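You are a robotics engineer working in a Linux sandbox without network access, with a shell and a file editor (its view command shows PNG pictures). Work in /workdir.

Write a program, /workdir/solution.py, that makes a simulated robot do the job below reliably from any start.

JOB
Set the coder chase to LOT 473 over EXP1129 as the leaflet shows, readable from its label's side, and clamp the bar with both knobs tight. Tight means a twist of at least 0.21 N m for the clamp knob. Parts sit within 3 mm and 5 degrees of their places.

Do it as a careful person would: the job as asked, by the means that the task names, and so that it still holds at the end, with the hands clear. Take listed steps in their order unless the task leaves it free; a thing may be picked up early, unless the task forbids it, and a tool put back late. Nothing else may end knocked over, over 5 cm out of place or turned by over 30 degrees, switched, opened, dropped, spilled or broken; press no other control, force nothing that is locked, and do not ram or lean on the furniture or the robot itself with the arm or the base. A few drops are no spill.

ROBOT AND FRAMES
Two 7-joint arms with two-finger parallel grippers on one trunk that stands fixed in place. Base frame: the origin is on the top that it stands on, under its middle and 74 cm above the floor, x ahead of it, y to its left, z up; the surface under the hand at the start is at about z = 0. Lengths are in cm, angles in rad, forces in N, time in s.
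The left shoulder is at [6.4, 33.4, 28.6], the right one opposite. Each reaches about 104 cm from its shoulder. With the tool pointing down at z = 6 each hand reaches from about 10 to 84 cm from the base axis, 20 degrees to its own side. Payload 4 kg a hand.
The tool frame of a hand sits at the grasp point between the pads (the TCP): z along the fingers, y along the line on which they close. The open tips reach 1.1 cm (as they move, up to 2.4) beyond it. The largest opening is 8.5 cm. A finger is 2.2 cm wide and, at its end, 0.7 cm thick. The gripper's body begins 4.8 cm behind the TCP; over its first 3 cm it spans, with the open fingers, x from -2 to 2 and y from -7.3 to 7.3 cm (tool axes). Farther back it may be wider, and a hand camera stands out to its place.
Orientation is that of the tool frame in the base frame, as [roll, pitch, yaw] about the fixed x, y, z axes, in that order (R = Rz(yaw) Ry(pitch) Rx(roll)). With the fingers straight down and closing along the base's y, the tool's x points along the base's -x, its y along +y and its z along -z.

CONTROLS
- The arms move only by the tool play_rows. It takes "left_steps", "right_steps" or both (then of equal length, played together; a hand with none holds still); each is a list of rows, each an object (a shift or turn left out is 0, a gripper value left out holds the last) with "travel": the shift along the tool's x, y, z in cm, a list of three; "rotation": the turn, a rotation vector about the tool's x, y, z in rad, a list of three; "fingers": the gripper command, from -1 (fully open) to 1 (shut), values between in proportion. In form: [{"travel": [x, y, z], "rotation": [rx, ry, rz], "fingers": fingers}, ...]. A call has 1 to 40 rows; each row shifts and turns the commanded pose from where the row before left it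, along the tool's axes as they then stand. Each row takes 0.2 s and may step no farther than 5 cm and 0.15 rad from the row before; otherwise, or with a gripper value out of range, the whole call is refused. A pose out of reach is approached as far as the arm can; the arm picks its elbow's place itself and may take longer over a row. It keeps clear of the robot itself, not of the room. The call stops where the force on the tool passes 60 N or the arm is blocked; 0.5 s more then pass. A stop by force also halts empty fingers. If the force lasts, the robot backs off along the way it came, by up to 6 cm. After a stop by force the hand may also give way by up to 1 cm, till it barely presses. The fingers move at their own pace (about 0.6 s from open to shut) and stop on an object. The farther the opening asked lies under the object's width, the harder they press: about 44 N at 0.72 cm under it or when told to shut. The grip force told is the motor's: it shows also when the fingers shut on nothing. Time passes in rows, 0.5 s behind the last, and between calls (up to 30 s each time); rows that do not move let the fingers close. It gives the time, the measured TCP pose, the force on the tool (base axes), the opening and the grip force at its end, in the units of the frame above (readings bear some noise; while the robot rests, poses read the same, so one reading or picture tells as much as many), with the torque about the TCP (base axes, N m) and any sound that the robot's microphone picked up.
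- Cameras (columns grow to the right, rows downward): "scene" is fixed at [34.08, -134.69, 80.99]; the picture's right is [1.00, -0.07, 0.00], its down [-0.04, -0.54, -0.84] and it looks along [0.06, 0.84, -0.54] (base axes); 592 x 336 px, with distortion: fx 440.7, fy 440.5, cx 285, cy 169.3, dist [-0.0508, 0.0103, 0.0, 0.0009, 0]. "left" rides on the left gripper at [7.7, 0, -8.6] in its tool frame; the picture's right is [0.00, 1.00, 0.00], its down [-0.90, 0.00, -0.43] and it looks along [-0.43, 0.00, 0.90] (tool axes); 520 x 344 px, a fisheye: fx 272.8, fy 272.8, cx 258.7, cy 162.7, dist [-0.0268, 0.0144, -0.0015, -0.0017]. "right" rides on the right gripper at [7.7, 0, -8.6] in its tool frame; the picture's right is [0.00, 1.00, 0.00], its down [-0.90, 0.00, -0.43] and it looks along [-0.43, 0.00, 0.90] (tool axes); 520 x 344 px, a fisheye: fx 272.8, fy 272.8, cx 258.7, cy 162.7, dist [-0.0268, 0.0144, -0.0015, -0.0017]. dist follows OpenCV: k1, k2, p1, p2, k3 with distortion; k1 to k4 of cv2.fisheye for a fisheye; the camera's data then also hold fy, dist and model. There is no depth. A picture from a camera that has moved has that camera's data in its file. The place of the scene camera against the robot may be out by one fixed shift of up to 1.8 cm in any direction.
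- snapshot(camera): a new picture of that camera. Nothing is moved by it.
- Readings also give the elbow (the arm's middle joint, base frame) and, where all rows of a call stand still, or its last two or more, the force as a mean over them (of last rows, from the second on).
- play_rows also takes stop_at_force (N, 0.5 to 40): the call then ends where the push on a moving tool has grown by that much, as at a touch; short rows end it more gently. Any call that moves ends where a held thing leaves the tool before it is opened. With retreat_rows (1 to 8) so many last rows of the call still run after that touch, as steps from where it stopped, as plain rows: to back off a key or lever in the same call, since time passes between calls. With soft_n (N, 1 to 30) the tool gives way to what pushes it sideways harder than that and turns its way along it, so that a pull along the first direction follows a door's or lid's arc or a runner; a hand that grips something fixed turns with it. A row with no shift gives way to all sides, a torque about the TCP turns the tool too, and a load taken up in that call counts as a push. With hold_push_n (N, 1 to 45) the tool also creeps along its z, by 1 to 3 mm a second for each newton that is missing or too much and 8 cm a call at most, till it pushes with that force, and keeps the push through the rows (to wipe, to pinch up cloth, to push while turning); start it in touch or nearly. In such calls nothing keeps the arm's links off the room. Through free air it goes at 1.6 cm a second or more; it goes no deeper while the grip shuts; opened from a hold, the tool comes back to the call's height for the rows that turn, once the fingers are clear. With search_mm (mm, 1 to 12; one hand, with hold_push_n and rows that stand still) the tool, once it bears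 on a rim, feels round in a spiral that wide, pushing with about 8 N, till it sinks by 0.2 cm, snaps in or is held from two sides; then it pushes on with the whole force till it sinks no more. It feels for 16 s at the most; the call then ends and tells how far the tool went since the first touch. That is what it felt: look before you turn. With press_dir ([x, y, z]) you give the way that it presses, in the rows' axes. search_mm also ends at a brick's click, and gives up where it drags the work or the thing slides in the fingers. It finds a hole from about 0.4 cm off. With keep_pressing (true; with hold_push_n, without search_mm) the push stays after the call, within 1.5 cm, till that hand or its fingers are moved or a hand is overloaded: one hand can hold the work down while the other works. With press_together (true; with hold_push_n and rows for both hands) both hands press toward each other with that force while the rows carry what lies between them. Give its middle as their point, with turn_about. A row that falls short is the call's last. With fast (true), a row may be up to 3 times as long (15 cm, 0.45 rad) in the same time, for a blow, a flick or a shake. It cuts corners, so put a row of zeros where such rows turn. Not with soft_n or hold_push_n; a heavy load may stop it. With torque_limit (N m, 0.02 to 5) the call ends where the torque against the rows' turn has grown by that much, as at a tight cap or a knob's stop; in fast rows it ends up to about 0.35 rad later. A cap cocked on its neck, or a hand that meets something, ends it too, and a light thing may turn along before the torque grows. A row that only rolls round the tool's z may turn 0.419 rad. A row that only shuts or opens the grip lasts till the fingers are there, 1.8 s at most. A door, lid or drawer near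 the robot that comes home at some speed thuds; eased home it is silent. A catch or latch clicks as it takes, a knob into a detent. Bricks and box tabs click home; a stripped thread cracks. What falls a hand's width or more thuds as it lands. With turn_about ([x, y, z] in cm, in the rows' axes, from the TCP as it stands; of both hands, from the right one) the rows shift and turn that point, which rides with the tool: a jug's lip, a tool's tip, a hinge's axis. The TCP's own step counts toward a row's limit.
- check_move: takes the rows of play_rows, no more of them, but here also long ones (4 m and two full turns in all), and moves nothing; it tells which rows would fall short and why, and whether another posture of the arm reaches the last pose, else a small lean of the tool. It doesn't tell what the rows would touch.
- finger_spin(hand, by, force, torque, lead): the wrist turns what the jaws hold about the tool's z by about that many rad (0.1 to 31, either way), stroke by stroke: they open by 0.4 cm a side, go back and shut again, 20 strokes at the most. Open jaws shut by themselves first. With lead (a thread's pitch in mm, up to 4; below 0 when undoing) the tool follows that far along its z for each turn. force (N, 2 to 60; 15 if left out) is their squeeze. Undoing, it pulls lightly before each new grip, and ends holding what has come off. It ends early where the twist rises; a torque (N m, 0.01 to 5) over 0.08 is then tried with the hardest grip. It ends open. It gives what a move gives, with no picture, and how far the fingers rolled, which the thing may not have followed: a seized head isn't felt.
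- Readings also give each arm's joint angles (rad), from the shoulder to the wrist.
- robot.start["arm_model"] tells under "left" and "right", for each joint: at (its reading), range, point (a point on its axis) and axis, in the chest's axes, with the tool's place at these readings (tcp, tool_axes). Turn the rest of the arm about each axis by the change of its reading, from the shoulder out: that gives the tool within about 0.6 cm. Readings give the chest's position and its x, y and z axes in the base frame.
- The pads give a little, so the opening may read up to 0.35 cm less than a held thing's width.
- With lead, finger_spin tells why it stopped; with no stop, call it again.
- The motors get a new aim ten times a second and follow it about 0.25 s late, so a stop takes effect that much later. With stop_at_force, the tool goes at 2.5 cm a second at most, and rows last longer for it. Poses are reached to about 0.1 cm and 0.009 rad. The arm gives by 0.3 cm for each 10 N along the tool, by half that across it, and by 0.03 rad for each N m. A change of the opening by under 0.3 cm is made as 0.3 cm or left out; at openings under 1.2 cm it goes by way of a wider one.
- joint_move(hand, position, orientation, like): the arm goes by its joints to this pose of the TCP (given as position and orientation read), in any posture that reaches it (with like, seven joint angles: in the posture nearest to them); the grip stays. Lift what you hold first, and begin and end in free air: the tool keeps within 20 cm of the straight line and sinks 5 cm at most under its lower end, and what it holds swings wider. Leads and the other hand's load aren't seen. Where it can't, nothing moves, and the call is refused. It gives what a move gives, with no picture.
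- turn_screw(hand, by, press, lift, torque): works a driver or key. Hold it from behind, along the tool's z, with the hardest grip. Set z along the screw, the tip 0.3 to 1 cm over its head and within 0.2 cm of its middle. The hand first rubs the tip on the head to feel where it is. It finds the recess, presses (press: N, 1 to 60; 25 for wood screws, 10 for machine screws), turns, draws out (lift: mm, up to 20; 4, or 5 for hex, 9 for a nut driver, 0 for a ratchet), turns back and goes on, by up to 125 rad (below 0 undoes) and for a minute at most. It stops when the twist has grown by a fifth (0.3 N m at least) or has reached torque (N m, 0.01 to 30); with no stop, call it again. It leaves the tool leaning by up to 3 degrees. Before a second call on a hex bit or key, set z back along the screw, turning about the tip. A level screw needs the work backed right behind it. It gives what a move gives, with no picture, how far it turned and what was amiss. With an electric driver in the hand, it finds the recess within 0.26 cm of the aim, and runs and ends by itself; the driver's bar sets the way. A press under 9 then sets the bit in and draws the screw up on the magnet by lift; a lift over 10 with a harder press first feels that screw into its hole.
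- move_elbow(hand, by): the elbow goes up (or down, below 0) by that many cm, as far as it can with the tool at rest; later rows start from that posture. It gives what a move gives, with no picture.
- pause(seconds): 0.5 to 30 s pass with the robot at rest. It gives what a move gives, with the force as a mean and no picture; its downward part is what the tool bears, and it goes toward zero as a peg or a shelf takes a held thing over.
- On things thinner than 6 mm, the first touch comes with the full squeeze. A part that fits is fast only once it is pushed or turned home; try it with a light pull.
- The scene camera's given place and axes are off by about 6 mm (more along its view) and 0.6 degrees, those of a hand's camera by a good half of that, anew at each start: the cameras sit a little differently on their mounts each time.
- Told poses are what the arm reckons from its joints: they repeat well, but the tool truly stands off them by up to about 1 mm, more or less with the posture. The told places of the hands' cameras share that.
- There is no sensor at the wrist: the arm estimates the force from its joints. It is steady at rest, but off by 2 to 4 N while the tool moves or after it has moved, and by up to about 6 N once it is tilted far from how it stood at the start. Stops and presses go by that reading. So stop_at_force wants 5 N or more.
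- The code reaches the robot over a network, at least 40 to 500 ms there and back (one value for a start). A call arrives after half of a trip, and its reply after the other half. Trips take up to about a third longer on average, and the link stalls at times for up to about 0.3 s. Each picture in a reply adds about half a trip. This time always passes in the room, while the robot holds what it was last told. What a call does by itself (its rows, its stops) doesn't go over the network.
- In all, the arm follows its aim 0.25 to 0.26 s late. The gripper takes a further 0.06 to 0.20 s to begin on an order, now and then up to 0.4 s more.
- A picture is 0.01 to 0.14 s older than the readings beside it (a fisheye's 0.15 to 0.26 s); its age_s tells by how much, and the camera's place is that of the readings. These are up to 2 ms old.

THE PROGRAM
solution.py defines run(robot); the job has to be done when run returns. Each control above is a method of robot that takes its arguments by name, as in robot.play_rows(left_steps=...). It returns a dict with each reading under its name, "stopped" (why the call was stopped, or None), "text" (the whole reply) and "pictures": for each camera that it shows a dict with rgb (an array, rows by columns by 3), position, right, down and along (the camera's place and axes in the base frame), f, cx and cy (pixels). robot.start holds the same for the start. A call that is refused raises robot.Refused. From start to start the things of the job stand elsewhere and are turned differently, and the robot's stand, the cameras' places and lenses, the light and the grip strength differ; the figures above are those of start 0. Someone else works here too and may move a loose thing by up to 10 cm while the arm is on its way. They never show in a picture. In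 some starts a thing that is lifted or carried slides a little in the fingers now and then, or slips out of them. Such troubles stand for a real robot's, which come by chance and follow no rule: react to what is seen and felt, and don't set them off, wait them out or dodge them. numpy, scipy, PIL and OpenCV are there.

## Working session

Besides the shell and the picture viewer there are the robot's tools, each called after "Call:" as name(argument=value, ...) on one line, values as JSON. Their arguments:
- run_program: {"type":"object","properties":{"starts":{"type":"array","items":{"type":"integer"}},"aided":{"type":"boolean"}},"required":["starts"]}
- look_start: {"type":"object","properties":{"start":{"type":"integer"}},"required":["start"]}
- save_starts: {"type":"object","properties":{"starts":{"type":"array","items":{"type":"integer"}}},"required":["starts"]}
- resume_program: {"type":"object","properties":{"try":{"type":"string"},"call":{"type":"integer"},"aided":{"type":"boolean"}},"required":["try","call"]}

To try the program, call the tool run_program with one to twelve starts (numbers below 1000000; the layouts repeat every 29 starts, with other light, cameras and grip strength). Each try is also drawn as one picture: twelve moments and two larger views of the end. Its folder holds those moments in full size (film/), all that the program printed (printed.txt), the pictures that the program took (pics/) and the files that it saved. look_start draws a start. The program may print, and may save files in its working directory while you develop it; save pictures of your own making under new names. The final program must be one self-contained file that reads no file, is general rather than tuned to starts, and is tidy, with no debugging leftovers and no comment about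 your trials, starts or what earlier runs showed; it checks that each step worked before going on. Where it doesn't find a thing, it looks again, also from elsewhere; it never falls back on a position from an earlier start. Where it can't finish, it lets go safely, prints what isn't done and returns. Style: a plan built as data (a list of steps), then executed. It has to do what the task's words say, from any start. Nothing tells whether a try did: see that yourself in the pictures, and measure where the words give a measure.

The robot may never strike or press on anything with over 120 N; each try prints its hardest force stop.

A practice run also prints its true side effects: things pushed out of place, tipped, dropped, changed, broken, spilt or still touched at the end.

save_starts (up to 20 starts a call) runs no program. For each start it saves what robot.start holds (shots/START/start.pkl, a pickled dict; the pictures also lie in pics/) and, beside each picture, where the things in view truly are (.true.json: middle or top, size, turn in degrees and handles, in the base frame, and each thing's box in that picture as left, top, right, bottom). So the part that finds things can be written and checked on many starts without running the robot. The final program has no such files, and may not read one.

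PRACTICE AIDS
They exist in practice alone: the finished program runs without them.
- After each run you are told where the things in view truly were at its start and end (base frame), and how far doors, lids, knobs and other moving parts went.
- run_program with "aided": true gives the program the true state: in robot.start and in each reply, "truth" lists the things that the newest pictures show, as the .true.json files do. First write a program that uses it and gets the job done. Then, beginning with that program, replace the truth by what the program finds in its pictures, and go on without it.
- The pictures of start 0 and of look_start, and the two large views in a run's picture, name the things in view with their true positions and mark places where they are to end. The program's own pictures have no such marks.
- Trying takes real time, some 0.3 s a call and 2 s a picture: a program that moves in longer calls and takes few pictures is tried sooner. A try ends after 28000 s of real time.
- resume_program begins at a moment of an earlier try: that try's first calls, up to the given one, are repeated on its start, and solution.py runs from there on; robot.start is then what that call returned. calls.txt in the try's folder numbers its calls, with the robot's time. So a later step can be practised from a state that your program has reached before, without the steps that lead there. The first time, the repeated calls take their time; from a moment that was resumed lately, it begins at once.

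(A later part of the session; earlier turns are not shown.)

```bash
cd /workdir; cat dev/x.py; ls runs | tail -8; dev/lg 046_start141 200 | tail -80
```

```text
RESUME=('045_start141',14);ONLY=[14]
_lay=lay_bar
def lay_bar(cell):
    if not _N[0]:
        cell.forget(next(p for p in cell.parts if p.kind=='bar'))
    _lay(cell)
PLAN[14]=(PLAN[14][0],lay_bar)
044_start130
044_start135
044_start141
045_start130
045_start135
045_start139
045_start141
046_start141
===== 14 lay the bar over the studs 206.9 call 0
forget the bar [43.5,-19.5,1.0,136.0]
# 1 joint_move {'hand': 'right'}  208.4
bar [43.0,-25.0,1.0,134.0] 116.532
# 3 joint_move {'hand': 'right'}  216.5
  bar met [0.026,0.906,1.0]
  fit bar  0.906
take right the bar [0.138,-0.272,0,0,0,1.655] [43.1,-24.712,1.0,135.655] 0 5.0 [-9.5,0,1.662,180.0,0,0]
feel [-0.016,-0.05,0.052,-0.023,-0.115,0.151] [-2.3,1.6,2.4]
gripped 2.96 24.6
  bar met [0.065,0.636,1.0]
  fit bar  0.636
held [-0.05,-0.067,0.037,0,-0.194,0.229] True
feel [0.006,0.079,0,0,0,0] [-0.6,0.7,-0.3]
# 14 joint_move {'hand': 'right'}  233.1
# 16 joint_move {'hand': 'right'}  237.9
# 17 joint_move {'hand': 'right'}  242.2
# 19 joint_move {'hand': 'right'}  247.6
# 20 joint_move {'hand': 'right'}  252.3
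# 22 joint_move {'hand': 'right'}  257.4
mount right [-0.035,0.025,0.351,-0.188,-0.151,-0.052] [32.971,-26.127,2.701,0.125,-0.043,-45.01] 0.868
# 24 joint_move {'hand': 'right'}  261.1
  bar met [0.405,1.0,0.906]
  fit bar  1.0
take right the bar [-0.08,-0.118,0,0,0,-0.272] [44.551,-23.311,0.997,-44.538] 0 5.0 [1.8,0,1.662,180.0,0,0]
feel [0.008,0.028,0.018,0.183,-0.093,0.038] [-0.5,0.2,-0.3]
gripped 2.96 25.0
  bar met [0.514,1.0,1.0]
  fit bar  1.0
held [-0.102,-0.049,0.039,-0.15,0.153,-0.026] False
# 33 joint_move {'hand': 'right'}  273.3
  bar met [0,0.745,0.375]
  fit bar  0.745
load [0.02,-0.002,-0.077,-0.005,-0.803,0.045]
chase met [0.692,0.955,1.0]
chase fit [-0.012,0.036,-0.015,0.003,0.007,0.042]
# 37 play_rows {'stop_at_force': 8.0} stopped in row 2  277.4
feel [-0.012,-0.094,-2.725,0.093,0.093,0.106] [0,2.1,-1.5]
# 38 play_rows {'hold_push_n': 6,'search_mm': 4,'press_dir': [0.009999833334166704,0.0065922762061793325,0.9999282700412618]} stopped in row 2 (right hand): it sank and bears again,or is held from two
searched [0.116,0.05,-0.867,-0.38,-4.664,-0.057] [('stopped','stopped in row 2 (right hand): it sank and bears again,or is held from two sides; the commanded pose is now the measured one'),('time',282
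  bar met [0.014,0.763,0.469]
  fit bar  0.763
seated [0.032,0.057,1.332,0.003,0.141,-0.066] True
TROUBLE the bar does not lie on the type
# 45 joint_move {'hand': 'right'}  291.3
  bar met [0.054,0.745,0.375]
  fit bar  0.745
take right the bar [-0.09,0.065,0,0,0,0.009] [32.967,-25.989,6.518,-44.96] 0 5.0 [1.8,0,1.662,180.0,0,0]
feel [0.006,-0.025,0,0.132,-0.215,0.018] [-1.2,0.5,0.3]
gripped 2.96 24.4
  bar met [0.243,0.396,0.688]
  fit bar  0.396
held [-0.049,-0.027,-0.011,0.077,-0.136,0.023] False
forget the bar [32.967,-25.989,6.518,-44.96]
TROUBLE the bar was not gripped
  bar met [0.054,0.755,0.5]
  fit bar  0.755
seated [-0.058,0.037,1.32,0,0.165,-0.111] True
TROUBLE the bar does not lie on the type
# 58 joint_move {'hand': 'right'}  313.9
# 59 joint_move {'hand': 'right'}  319.4
  bar met [0.081,0.608,0.656]
  fit bar  0.608
take right the bar [-0.136,-0.045,0,0,0,-0.185] [33.113,-26.163,6.506,134.847] 0 5.0 [1.8,0,1.662,180.0,0,0]
feel [-0.014,-0.001,-0.002,-0.075,-0.186,-0.257] [-0.6,0.3,1.2]
gripped 2.96 25.1
  bar met [0.073,0.418,0.625]
  fit bar  0.418
held [0.08,-0.046,-0.007,-0.109,-0.311,0.039] False
forget the bar [33.113,-26.163,6.506,134.847]
TROUBLE the bar was not gripped
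  bar met [0.135,0.529,0.438]
  fit bar  0.529
seated [-0.038,-0.025,0.317,-0.005,0.139,0.205] True
real 149 cpu 17
```

```bash
cd /workdir; wc -l dev/p*.py; cat dev/p9_job.py
```

```text
    18 dev/p0_head.py
   125 dev/p1_geom.py
   136 dev/p2_arm.py
   292 dev/p3_picture.py
    79 dev/p4_room.py
   423 dev/p5_parts.py
   255 dev/p6_hand.py
   230 dev/p7_cell.py
   240 dev/p8_grips.py
   493 dev/p9_job.py
  2291 total

# ---------------------------------------------------------------- handling the parts

ON_THE_BENCH = (0.2, 0.2, 0, 0, 0, 0.05)


def look_at(cell, hand, part):
    """Corrects the pose of a loose part from a picture taken above it."""
    picture, name = hand.picture(), str(part)
    shows = part in cell.take_in(picture)
    if part.kind == "bar" and part in cell.parts:
        part.pose, shows = fit_part(picture, part, part.pose, (1, 1, 0, 0, 0, 0.1))
    if not shows:
        hand.failures.append(hand.tool)
        cell.forget(part)
    if not shows or str(part) != name:
        raise Trouble(f"{name} is not where it was")


def fit_load(hand, part, picture):
    """Corrects where the part sits in the fingers, between which it can slide and turn; tells whether it shows."""
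    expected, across = picture.tool @ hand.held_at, np.abs(hand.held_at[1, :3])
    spread = np.r_[(0.12, 0.12, 0.5) * (1.1 - across), 0.005 + 0.1 * across]
    pose, shows = fit_part(picture, part, expected, (0, 0, 0.5, 0, 0, 0) if part.kind == "knob" else spread,
                           0.015 if part.look is None else 0.01)
    D('load', six(inverse(expected) @ pose))  #D
    if shows:
        hand.held_at = inverse(picture.tool) @ pose
    return shows


def measure_load(hand):
    """A new picture in which the held part is allowed for, and whether that shows in the fingers."""
    picture = hand.picture()
    shows = fit_load(hand, hand.load, picture)
    picture.blockers += Part(hand.load.kind, picture.tool @ hand.held_at).solids()
    return picture, shows


def gripped(hand, part):
    """Whether the shut fingers hold the part; notes where.  If it is hidden from the camera, its width has to do.

    Any hold on a fallen block will do, since that is looked at again after it is set down.
    """
    grip = hand.berth.grip
    hand.held_at = inverse(grip.tool)
    if part.kind == "fallen":
        return hand.opening > EMPTY
    picture = hand.picture()
    pose, shows = fit_part(picture, part, part.pose, ON_THE_BENCH)
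    hidden = not picture.sees(part.face()).all()
    if shows or not hidden:
        hand.held_at = inverse(picture.tool) @ pose
    if part.kind == "type" and not hidden:
        hand.held_at[:3, :3] = grip.tool[:3, :3].T
        shows = fit_load(hand, part, picture)
        part.look = face_look(picture, picture.tool @ hand.held_at)
    D('held', six(grip.tool @ hand.held_at), hidden)  #D
    return (shows or hidden) and -0.45 < hand.opening - grip.width < 0.25


def grasp(cell, part, berth):
    """Looks at the part from above it and grips it where it now is."""
    hand, part.pose, part.look = berth.hand, berth.pose, None
    hand.travel(berth.way_in()[0], berth.opening)
    if part.kind != "fallen":
        look_at(cell, hand, part)
    D('take', hand.name, str(part), six(inverse(berth.pose) @ part.pose), xyy(part.pose), part.match, berth.opening, six(berth.grip.tool))  #D
    again = taking_berths(cell, part, [part.pose], [hand], [berth.grip])
    if not again or max(np.divide(apart(part.pose, berth.pose), (2.5, 0.4))) > 1:
        raise Trouble(f"{part} has to be taken in another way")
    hand.berth = berth = again[0]
    way = berth.way_in()
    hand.follow(way[:6], 0.6, berth.opening)
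    if hand.feel(way[6:]):
        hand.set_fingers(0)
        D('gripped', hand.opening, hand.reading("gripper_force"))  #D
        if gripped(hand, part):
            hand.load = part
            return
        cell.forget(part)
    hand.failures.append(way[0])
    hand.let_go()
    raise Trouble(f"{part} was not gripped")


def take(cell, part, berth):
    grasp(cell, part, berth)
    berth.hand.leave()


def set_down(cell, berth):
    """Stands the held part on the bench."""
    hand, part = berth.hand, berth.hand.load
    hand.travel(berth.way_in()[0])
    picture, _ = measure_load(hand)
    cell.take_in(picture)
    if not berths(cell, part, [berth.pose], [hand], [berth.grip], (1.2,), (berth.rise,)):
        raise Trouble(f"the place for {part} is taken")
    hand.berth = berth
    way = way_out(berth.pose @ inverse(hand.held_at), berth.rise)[::-1]
    hand.follow(way[:6], 0.6)
    hand.feel([*way[6:], raised(way[-1], -0.4)], 6)
    hand.let_go()
    part.pose = berth.pose


def slide_clear(cell, bar):
    """Grips the bar by an end and slides it sideways to where the fingers get round its middle, if that can be done."""
    solids = cell.low_solids(bar.pose, [bar]) + cell.fixtures
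    for berth, shift in itertools.product(taking_berths(cell, bar, bar.likes(bar.pose), None, BAR_END_GRIPS), (2, -2)):
        hand, pose = berth.hand, berth.pose @ frame((0, shift, 0))
        if (min(solid.distance(bar.balls(pose)[:, :3]).min() for solid in solids) > 1.4
                and berths(cell, bar, [pose], [hand], [berth.grip]) and berths(cell, bar, bar.likes(pose))):
            grasp(cell, bar, berth)
            hand.feel([shifted(hand.tool, (pose - berth.pose)[:3, 3])], 15)
            return hand.let_go()


def make_room(cell, part):
    """The berths at which the part can be taken.  While there are none, other parts of the job are moved away."""
    def gap(other):
        return min(solid.distance(part.pose[:3, 3]) for solid in other.solids())

    if part.kind == "bar" and not taking_berths(cell, part, part.likes(part.pose)):
        slide_clear(cell, part)
    others = [other for other in cell.loose() if other is not part and (other.sign or other.kind) in NEEDED]
    for other in sorted(others, key=gap)[:4]:
        if gap(other) > 9 or taking_berths(cell, part, part.likes(part.pose)):
            break
        takes = taking_berths(cell, other, other.likes(other.pose))
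        carry = plan_relay(cell, other, takes, UPRIGHT[other.kind], cell.chase.pose, lambda pose: 0, Carry(), 9)
        if carry.take is not None:
            take(cell, other, carry.take)
            set_down(cell, carry.leave)
    takes = taking_berths(cell, part, part.likes(part.pose))
    if not takes:
        cell.forget(part)
        raise Trouble(f"no hand has room to take {part}")
    return takes


def block_on_chase(cell, pictures):
    """The block that stands or lies on the chase's plate, or None.  A standing one is told by its sign."""
    chase = cell.chase.pose
    blots, middles = zip(*(blot_on_chase(picture, chase, cell.over_chase()) for picture in pictures))
    standing, lying = (fit_silhouettes(blots, np.median(middles, axis=0), rests)
                       for rests in ([UPRIGHT["type"]], (*LYING, ON_ITS_HEAD)))
    read = [read_block(picture, (chase @ standing.pose)[:3, 3], cell.bank) for picture in pictures]
    read = [block for block in read if block.match > 0.85]
    D('examined', [(b.sign, round(b.match, 2), xyy(b.pose).round(2)) for b in read], lying.match, (chase @ lying.pose @ frame((0, 0, -1.9)))[:3, 3])  #D
    if len(read) > 1:
        return Part("fallen", read[0].pose)
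    return Part("fallen", chase @ lying.pose) if lying.match > 0.5 else None


def examine(cell, spot):
    """The block that has fallen at that spot, as pictures from three sides show it; None if there is none."""
    hands, pictures = [hand for hand in cell.hands if hand.calibrated], []
    for _ in range(3):
        used = [yaw_of(picture.tool) for picture in pictures]
        pictures.append(cell.view(spot[None], np.ones(1), [spot], 22, hands, used))
        cell.take_in(pictures[-1])
    if spot[2] > CHASE_TOP:
        return block_on_chase(cell, pictures)
    blots = [blot_on_bench(picture, spot, cell.low_solids(frame(spot))) for picture in pictures]
    part = fit_silhouettes(blots, spot, (UPRIGHT["type"], *LYING, ON_ITS_HEAD))
    D('examined', part.match, (part.pose @ frame((0, 0, -1.9)))[:3, 3], part.pose[:3, 2])  #D
    return part if part.match > 0.72 and part.pose[2, 2] < 0.5 else None


def suspects(cell, picture):
    """The spots at which the picture may show a fallen block, on the bench or on the chase."""
    blot, middle = blot_on_chase(picture, cell.chase.pose, cell.over_chase())
    on_chase = blot.covered.mean() > 0.008 and fit_silhouettes([blot], middle, (UPRIGHT["type"], *LYING)).match > 0.45
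    D('  on chase', blot.covered.mean(), on_chase)  #D
    spots = find_fallen(picture, cell.low_solids(picture.pose, reach=90))
    return spots + [apply(cell.chase.pose, middle)] if on_chase else spots


def wanted(cell, kind, sign=""):
    """A loose part of that kind.  If none is known it is looked for, and fallen blocks are stood up to be read."""
    def known():
        return [part for part in cell.loose() if (part.kind, part.sign) == (kind, sign)]

    def suspected():
        return [spot for picture in cell.pictures[-1:] if kind == "type" for spot in suspects(cell, picture)
                if all(np.linalg.norm(spot - other) > 2.5 for other in cleared)]

    cleared = []
    for _ in range(8):
        found = cell.search(lambda: known() or suspected(), cell.last_seen.get(sign or kind))
        if known():
            return max(known(), key=lambda part: part.match)
        if not found:
            break
        fallen, cell.pictures = examine(cell, found[0]), []
        if fallen is None:
            cleared.append(found[0])
        else:
            cell.parts.append(fallen)
            try:
                carry = plan_righting(cell, fallen, make_room(cell, fallen))
            finally:
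                cell.forget(fallen)
            take(cell, fallen, carry.take)
            set_down(cell, carry.leave)
            cell.last_seen[sign] = fallen.pose
    raise Trouble(f"{Part(kind, None, sign)} is not in sight")


def bring(cell, part, seat, berths_for):
    """Gets the part into a hand with a grip that suits its seat, which is given in the chase's axes.

    The hand ends above the seat.
    """
    for _ in range(6):
        ends = berths_for(cell, part, cell.chase.pose @ seat)
        carry = plan_carry(cell, part, make_room(cell, part), ends)
        hand = carry.take.hand
        if not hand.calibrated:
            cell.calibrate(hand)
            continue
        take(cell, part, carry.take)
        if carry.leave in ends:
            hand.travel(carry.leave.way_in()[0])
            hand.berth = carry.leave
            return hand
        set_down(cell, carry.leave)
    raise Trouble(f"{part} cannot be brought to its place")


def lower_into_place(cell, hand, entry, beyond=0.0):
    """Lowers the held part to its berth and returns how far above that it ends.

    It feels for the way in where the part meets an edge, which lies entry above the berth.
    """
    part, berth = hand.load, hand.berth
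    in_chase = inverse(cell.chase.pose) @ berth.pose
    for _ in range(3):
        picture, shows = measure_load(hand)
        cell.fit_chase(picture)
        goal = cell.chase.pose @ in_chase @ inverse(hand.held_at)
        way = way_out(goal, berth.rise)[::-1]
        if not shows or apart(goal, berth.pose @ berth.grip.tool)[1] > 0.25:
            raise Trouble(f"{part} has slid too far in the fingers")
        hand.follow([tool for tool in way if tool[2, 3] > goal[2, 3] + entry + 0.5], 0.5)
        hand.feel([raised(goal, -beyond)])
        if (hand.tool - goal)[2, 3] > entry / 2:
            hand.play([{}] * 2, hold_push_n=6, search_mm=4, press_dir=(-hand.tool[2, :3]).tolist())
            D('searched', six(inverse(goal) @ hand.tool), [(k, v) for k, v in cell.readings.items() if not k.startswith(('left', 'right', 'chest', 'text', 'pict'))])  #D
        if (hand.tool - goal)[2, 3] < entry / 2:
            return (hand.tool - goal)[2, 3]
        hand.leave()
    hand.calibrated = False
    raise Trouble(f"{part} does not go into its place")


def check_seat(cell, hand, part, seat):
    """How high the part stands above its seat; None if neither this view nor a second one shows it there."""
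    def seen_in(picture):
        seated = cell.chase.pose @ seat
        pose, shows = fit_part(picture, part, seated, (0.04, 0.04, 0.5, 0.003, 0.003, 0.02))
        D('seated', six(inverse(seated) @ pose), shows)  #D
        return (pose - seated)[2, 3] if shows else None

    part.look = None
    height = seen_in(hand.picture())
    if height is None:
        spot = (cell.chase.pose @ seat)[None, :3, 3]
        picture = cell.view(spot, np.ones(1), spot, 21, [hand], [yaw_of(hand.tool)])
        cell.fit_chase(picture)
        height = seen_in(picture)
    return height


def place(cell, kind, sign, seat, berths_for, entry, beyond=0.0):
    """Sets a part on its seat.  Returns it, and how high above the seat it was felt and is seen (None if it is not).

    A part that was lost just above the seat may have dropped into it.
    """
    part, lost = Part(kind, cell.chase.pose @ seat, sign), cell.last_seen.get(sign or kind)
    if lost is not None and np.linalg.norm((lost - part.pose)[:2, 3]) < 5:
        height = check_seat(cell, cell.busy, part, seat)
        if height is not None:
            cell.parts.append(part)
            del cell.last_seen[sign or kind]
            return part, height, height
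    part = wanted(cell, kind, sign)
    hand = bring(cell, part, seat, berths_for)
    short = (hand.berth.pose - cell.chase.pose @ seat)[2, 3]
    felt = short + lower_into_place(cell, hand, entry - short, beyond)
    hand.let_go()
    return part, felt, check_seat(cell, hand, part, seat)


def press_home(cell, part, seat):
    """Pushes a block down with the shut fingers; returns how far above its seat it is then felt and seen."""
    berth = first_of(pocket_berths(cell, part, cell.chase.pose @ seat), f"press {part} home")
    hand, tool = berth.hand, berth.way_in()[0]
    hand.travel(tool, 0)
    hand.berth = berth
    tool = shifted(tool, (cell.chase.pose @ seat - tool)[:3, 3] - tip_reach(0) * tool[:3, 2])
    hand.follow([raised(tool, 4)], 0.5)
    hand.feel([tool], 12)
    felt = (hand.tool - tool)[2, 3]
    hand.leave()
    hand.set_fingers(berth.opening)
    return felt, check_seat(cell, hand, part, seat)


def recover(cell):
    """After a trouble, the hands end empty and above the parts, and the chase's place is known."""
    for hand in cell.hands:
        if hand.load:
            hand.play([{}])
            hand.leave()
        elif hand.berth:
            hand.let_go()
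    if cell.leaflet is not None and not cell.search(lambda: cell.chase in cell.parts, cell.last_seen.get("chase")):
        raise Trouble("the chase is not in sight")
    for hand in cell.hands:
        if hand.load:
            set_down(cell, spare_berth(cell, hand))


# ---------------------------------------------------------------- the steps of the job

LEAD, THREAD_LENGTH = 0.125, 0.78
TIGHT_ENOUGH, HAND_TIGHT = 0.28, 0.45  # in N m; the job asks for 0.21


def survey(cell):
    if cell.leaflet is None:
        cell.look_round()
    cell.search(lambda: cell.chase in cell.parts and not cell.lacking())
    if cell.chase not in cell.parts:
        raise Trouble("the chase is not in sight")


def set_type(cell, sign, pocket):
    seat = pocket_place(pocket)
    part, felt, height = place(cell, "type", sign, seat, pocket_berths, TYPE_HEIGHT - HEAD_HEIGHT)
    if height is not None and min(height, felt) > 0.4:
        felt, height = press_home(cell, part, seat)
    if height is None or min(height, felt) > 0.4:
        cell.forget(part)
        raise Trouble(f"{part} does not sit in its pocket")
    part.pose, part.placed, cell.filled[pocket] = cell.chase.pose @ seat, True, part


def lay_bar(cell):
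    seat = frame((0, 0, SHOULDER + BAR_HEIGHT))
    part, felt, height = place(cell, "bar", "", seat, bar_berths, STUD_TIP - SHOULDER, 0.2)
    part.pose = cell.chase.pose @ seat
    if felt > 0.3 and (height is None or height > 0.4):
        part.pose = raised(part.pose, felt if height is None else height)
        raise Trouble("the bar does not lie on the type")
    part.placed = True


def knob_place(x):
    return frame((x, 0, SHOULDER + BAR_HEIGHT + KNOB_HEIGHT))


def put_knob(cell, x):
    seat = raised(knob_place(x), THREAD_LENGTH)
    part, _, height = place(cell, "knob", "", seat, knob_berths, STUD_TIP - SHOULDER - BAR_HEIGHT - THREAD_LENGTH, 0.3)
    if height is None:
        cell.forget(part)
        raise Trouble("the knob does not sit on its stud")
    part.pose, part.placed = cell.chase.pose @ seat, True


def twist_by_steps(hand, way, idle):
    """Turns the gripped knob on in small steps, at most until it is hand tight; tells whether it is tight enough.

    The twist is read at rest, since after a stop by torque the hand swings back and takes the knob with it.
    """
    twists = []
    for tool, onward in zip(way, way[1:]):
        if hand.play(rows_along(tool, [onward], 1))["stopped"]:
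            raise Trouble("the hand meets something at the knob")
        twists.append(hand.reading("moment")[2] - idle)
        if len(twists) > 1 and twists[-1] > HAND_TIGHT:
            break
    D('twists', np.array(twists), idle, hand.reading("gripper_force"))  #D
    return sorted(twists)[-2] > TIGHT_ENOUGH


def turn_tight(hand, part, knob, lowest):
    """Runs the knob down between the fingers, stroke by stroke, and twists it tight once it resists or is due to.

    After each stroke the hand takes for the stud's axis the place to which the knob has drawn it.
    """
    grip, way = hand.berth.grip, stroke(knob, hand.berth.grip)
    idle, resists, tight = [], False, False
    for _ in range(round(2 * math.pi / STROKE_ANGLE * (THREAD_LENGTH / LEAD + 2))):
        at = int(np.argmin([apart(hand.tool, tool)[1] for tool in way]))
        hand.follow(way[max(at - 1, 0)::-1])
        if apart(hand.tool, way[0])[0] > 0.1:
            hand.follow(way[:1])
        idle.append(hand.reading("moment")[2])
        hand.set_fingers(0)
        if hand.opening < grip.width - 0.7:
            raise Trouble("the knob is not between the fingers")
        begun = hand.tool @ inverse(grip.tool)
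        if resists or knob[2, 3] < lowest + 0.01:
            tight, resists = twist_by_steps(hand, way, np.median(idle[-9:])), False
        else:
            resists = bool(hand.play(rows_along(way[0], list(way[1:]), 1), torque_limit=0.4)["stopped"])
        ended = hand.tool @ inverse(grip.tool)
        sunk = (STROKE_ANGLE / 2 - yaw_of(inverse(knob) @ ended)) / (2 * math.pi) * LEAD
        D('stroke', int(resists), hand.opening, hand.reading("moment")[2], idle[-1], hand.reading("contact_force"), (begun - knob)[:3, 3], (ended - knob)[:3, 3], xyy(ended)[3])  #D
        knob = shifted(knob, (*((begun + ended) / 2 - knob)[:2, 3], max(-sunk, lowest - knob[2, 3])))
        part.pose, way = shifted(part.pose, (0, 0, (knob - part.pose)[2, 3])), stroke(knob, grip)
        hand.set_fingers(hand.berth.opening)
        if tight and len(idle) > 2:
            return hand.follow([knob @ grip.tool])
    raise Trouble("the knob does not get tight")


def tighten_knob(cell, x):
    seat = knob_place(x)
    part = min(cell.parts, key=lambda p: apart(p.pose, cell.chase.pose @ seat)[0] + 99 * (p.kind != "knob"))
    berth = first_of(turning_berths(cell, part, cell.chase.pose @ seat), "turn the knob")
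    hand, turned = berth.hand, inverse(cell.chase.pose) @ berth.pose
    if not hand.calibrated:
        cell.calibrate(hand)
    hand.travel(berth.way_in()[0], berth.opening)
    hand.berth = berth
    cell.fit_chase(hand.picture())
    lowest = (cell.chase.pose @ seat)[2, 3]
    knob = raised(cell.chase.pose @ turned, part.pose[2, 3] - lowest)
    way = berth.way_in(knob)
    hand.follow(way[1:-3], 0.6)
    if not hand.feel(way[-3:]):
        raise Trouble("the fingers do not get round the knob")
    try:
        turn_tight(hand, part, knob, lowest)
    except Trouble:
        hand.failures.append(berth.way_in()[0])
        raise
    hand.leave()
    height = check_seat(cell, hand, part, seat)
    if part.pose[2, 3] > lowest + 0.2 and (height is None or height > 0.4):
        raise Trouble("the knob sticks before it is down")


def clear_hands(cell):
    for hand in cell.hands:
        hand.withdraw()


LINES = ("LOT 473", "EXP1129")
PLAN = [
    ("find the parts", survey),
    *((f"set {sign} in line {row + 1}", set_type, sign, (row, column))
      for row, line in enumerate(LINES) for column, sign in enumerate(line) if sign != " "),
    ("lay the bar over the studs", lay_bar),
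    ("put a knob on the left stud", put_knob, -STUD_X),
    ("put a knob on the right stud", put_knob, STUD_X),
    ("tighten the left knob", tighten_knob, -STUD_X),
    ("tighten the right knob", tighten_knob, STUD_X),
    ("clear the hands", clear_hands),
]


def attempt(cell, name, step, *arguments):
    """Does a step, and does it again after a trouble; tells whether it is done."""
    for count in range(8):
        try:
            if count:
                recover(cell)
            step(cell, *arguments)
            return True
        except Trouble as trouble:
            print(f"{name}: {trouble}")
            D('TROUBLE', trouble)  #D
    return False


def run(robot):
    cell = Cell(robot)
    for index, step in enumerate(PLAN):
        if SKIP(cell, index): continue  #D
        if not attempt(cell, *step):
            for last_step in (recover, clear_hands):
                with contextlib.suppress(Trouble):
                    last_step(cell)
            print("Not done:", "; ".join(name for name, *_ in PLAN[index:]))
            return
    print("The chase is set and clamped.")
```

```bash
cd /workdir; ls runs/046_start141 runs/046_start141/pics | head -70; cat runs/046_start141/printed.txt | tail -30; cat tmp/v.py; cat dev/p0_head.py
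```

```text
runs/046_start141:
calls.txt
film
film.png
log.txt
pics
printed.txt
rec.pkl
solution.py
state14.pkl

runs/046_start141/pics:
107_right.json
107_right.png
109_right.json
109_right.png
115_right.json
115_right.png
122_right.json
122_right.png
125_right.json
125_right.png
129_right.json
129_right.png
131_right.json
131_right.png
134_right.json
134_right.png
139_right.json
139_right.png
143_right.json
143_right.png
152_right.json
152_right.png
157_right.json
157_right.png
162_right.json
162_right.png
167_right.json
167_right.png
172_right.json
172_right.png
178_right.json
178_right.png
183_right.json
183_right.png
lay the bar over the studs: the bar does not lie on the type
lay the bar over the studs: the bar was not gripped
lay the bar over the studs: the bar does not lie on the type
lay the bar over the studs: the bar was not gripped
The chase is set and clamped.
exec(open('/workdir/dev/load.py').read())
# tmp/v.py run:n,n,n ...
ims=[]
for a in sys.argv[1:]:
    r,ns=a.split(':');st,rec=load_rec(r)
    for n in map(int,ns.split(',')):
        while rec[n-1][0]!='snapshot': n+=1
        im=cv2.resize(list(unpack(rec[n-1][2])['pictures'].values())[0]['rgb'][...,::-1].copy(),(416,275),interpolation=cv2.INTER_AREA);cv2.putText(im,f'{r[-2:]}:{n}',(4,14),0,.5,(0,255,255),1);ims.append(im)
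while len(ims)%3: ims.append(ims[0]*0)
cv2.imwrite('/workdir/tmp/a.png',np.vstack([np.hstack(ims[i:i+3]) for i in range(0,len(ims),3)]))
"""Set the coder chase to LOT 473 over EXP1129 and clamp the bar with both knobs.

Lengths are in cm, angles in rad, forces in N.  The job is the list PLAN at the end of this file.
"""
import collections
import contextlib
import copy
import heapq
import itertools
import math
from dataclasses import dataclass, field

import cv2
import numpy as np
from scipy.ndimage import map_coordinates
from scipy.optimize import least_squares, minimize
from scipy.spatial.transform import Rotation
```

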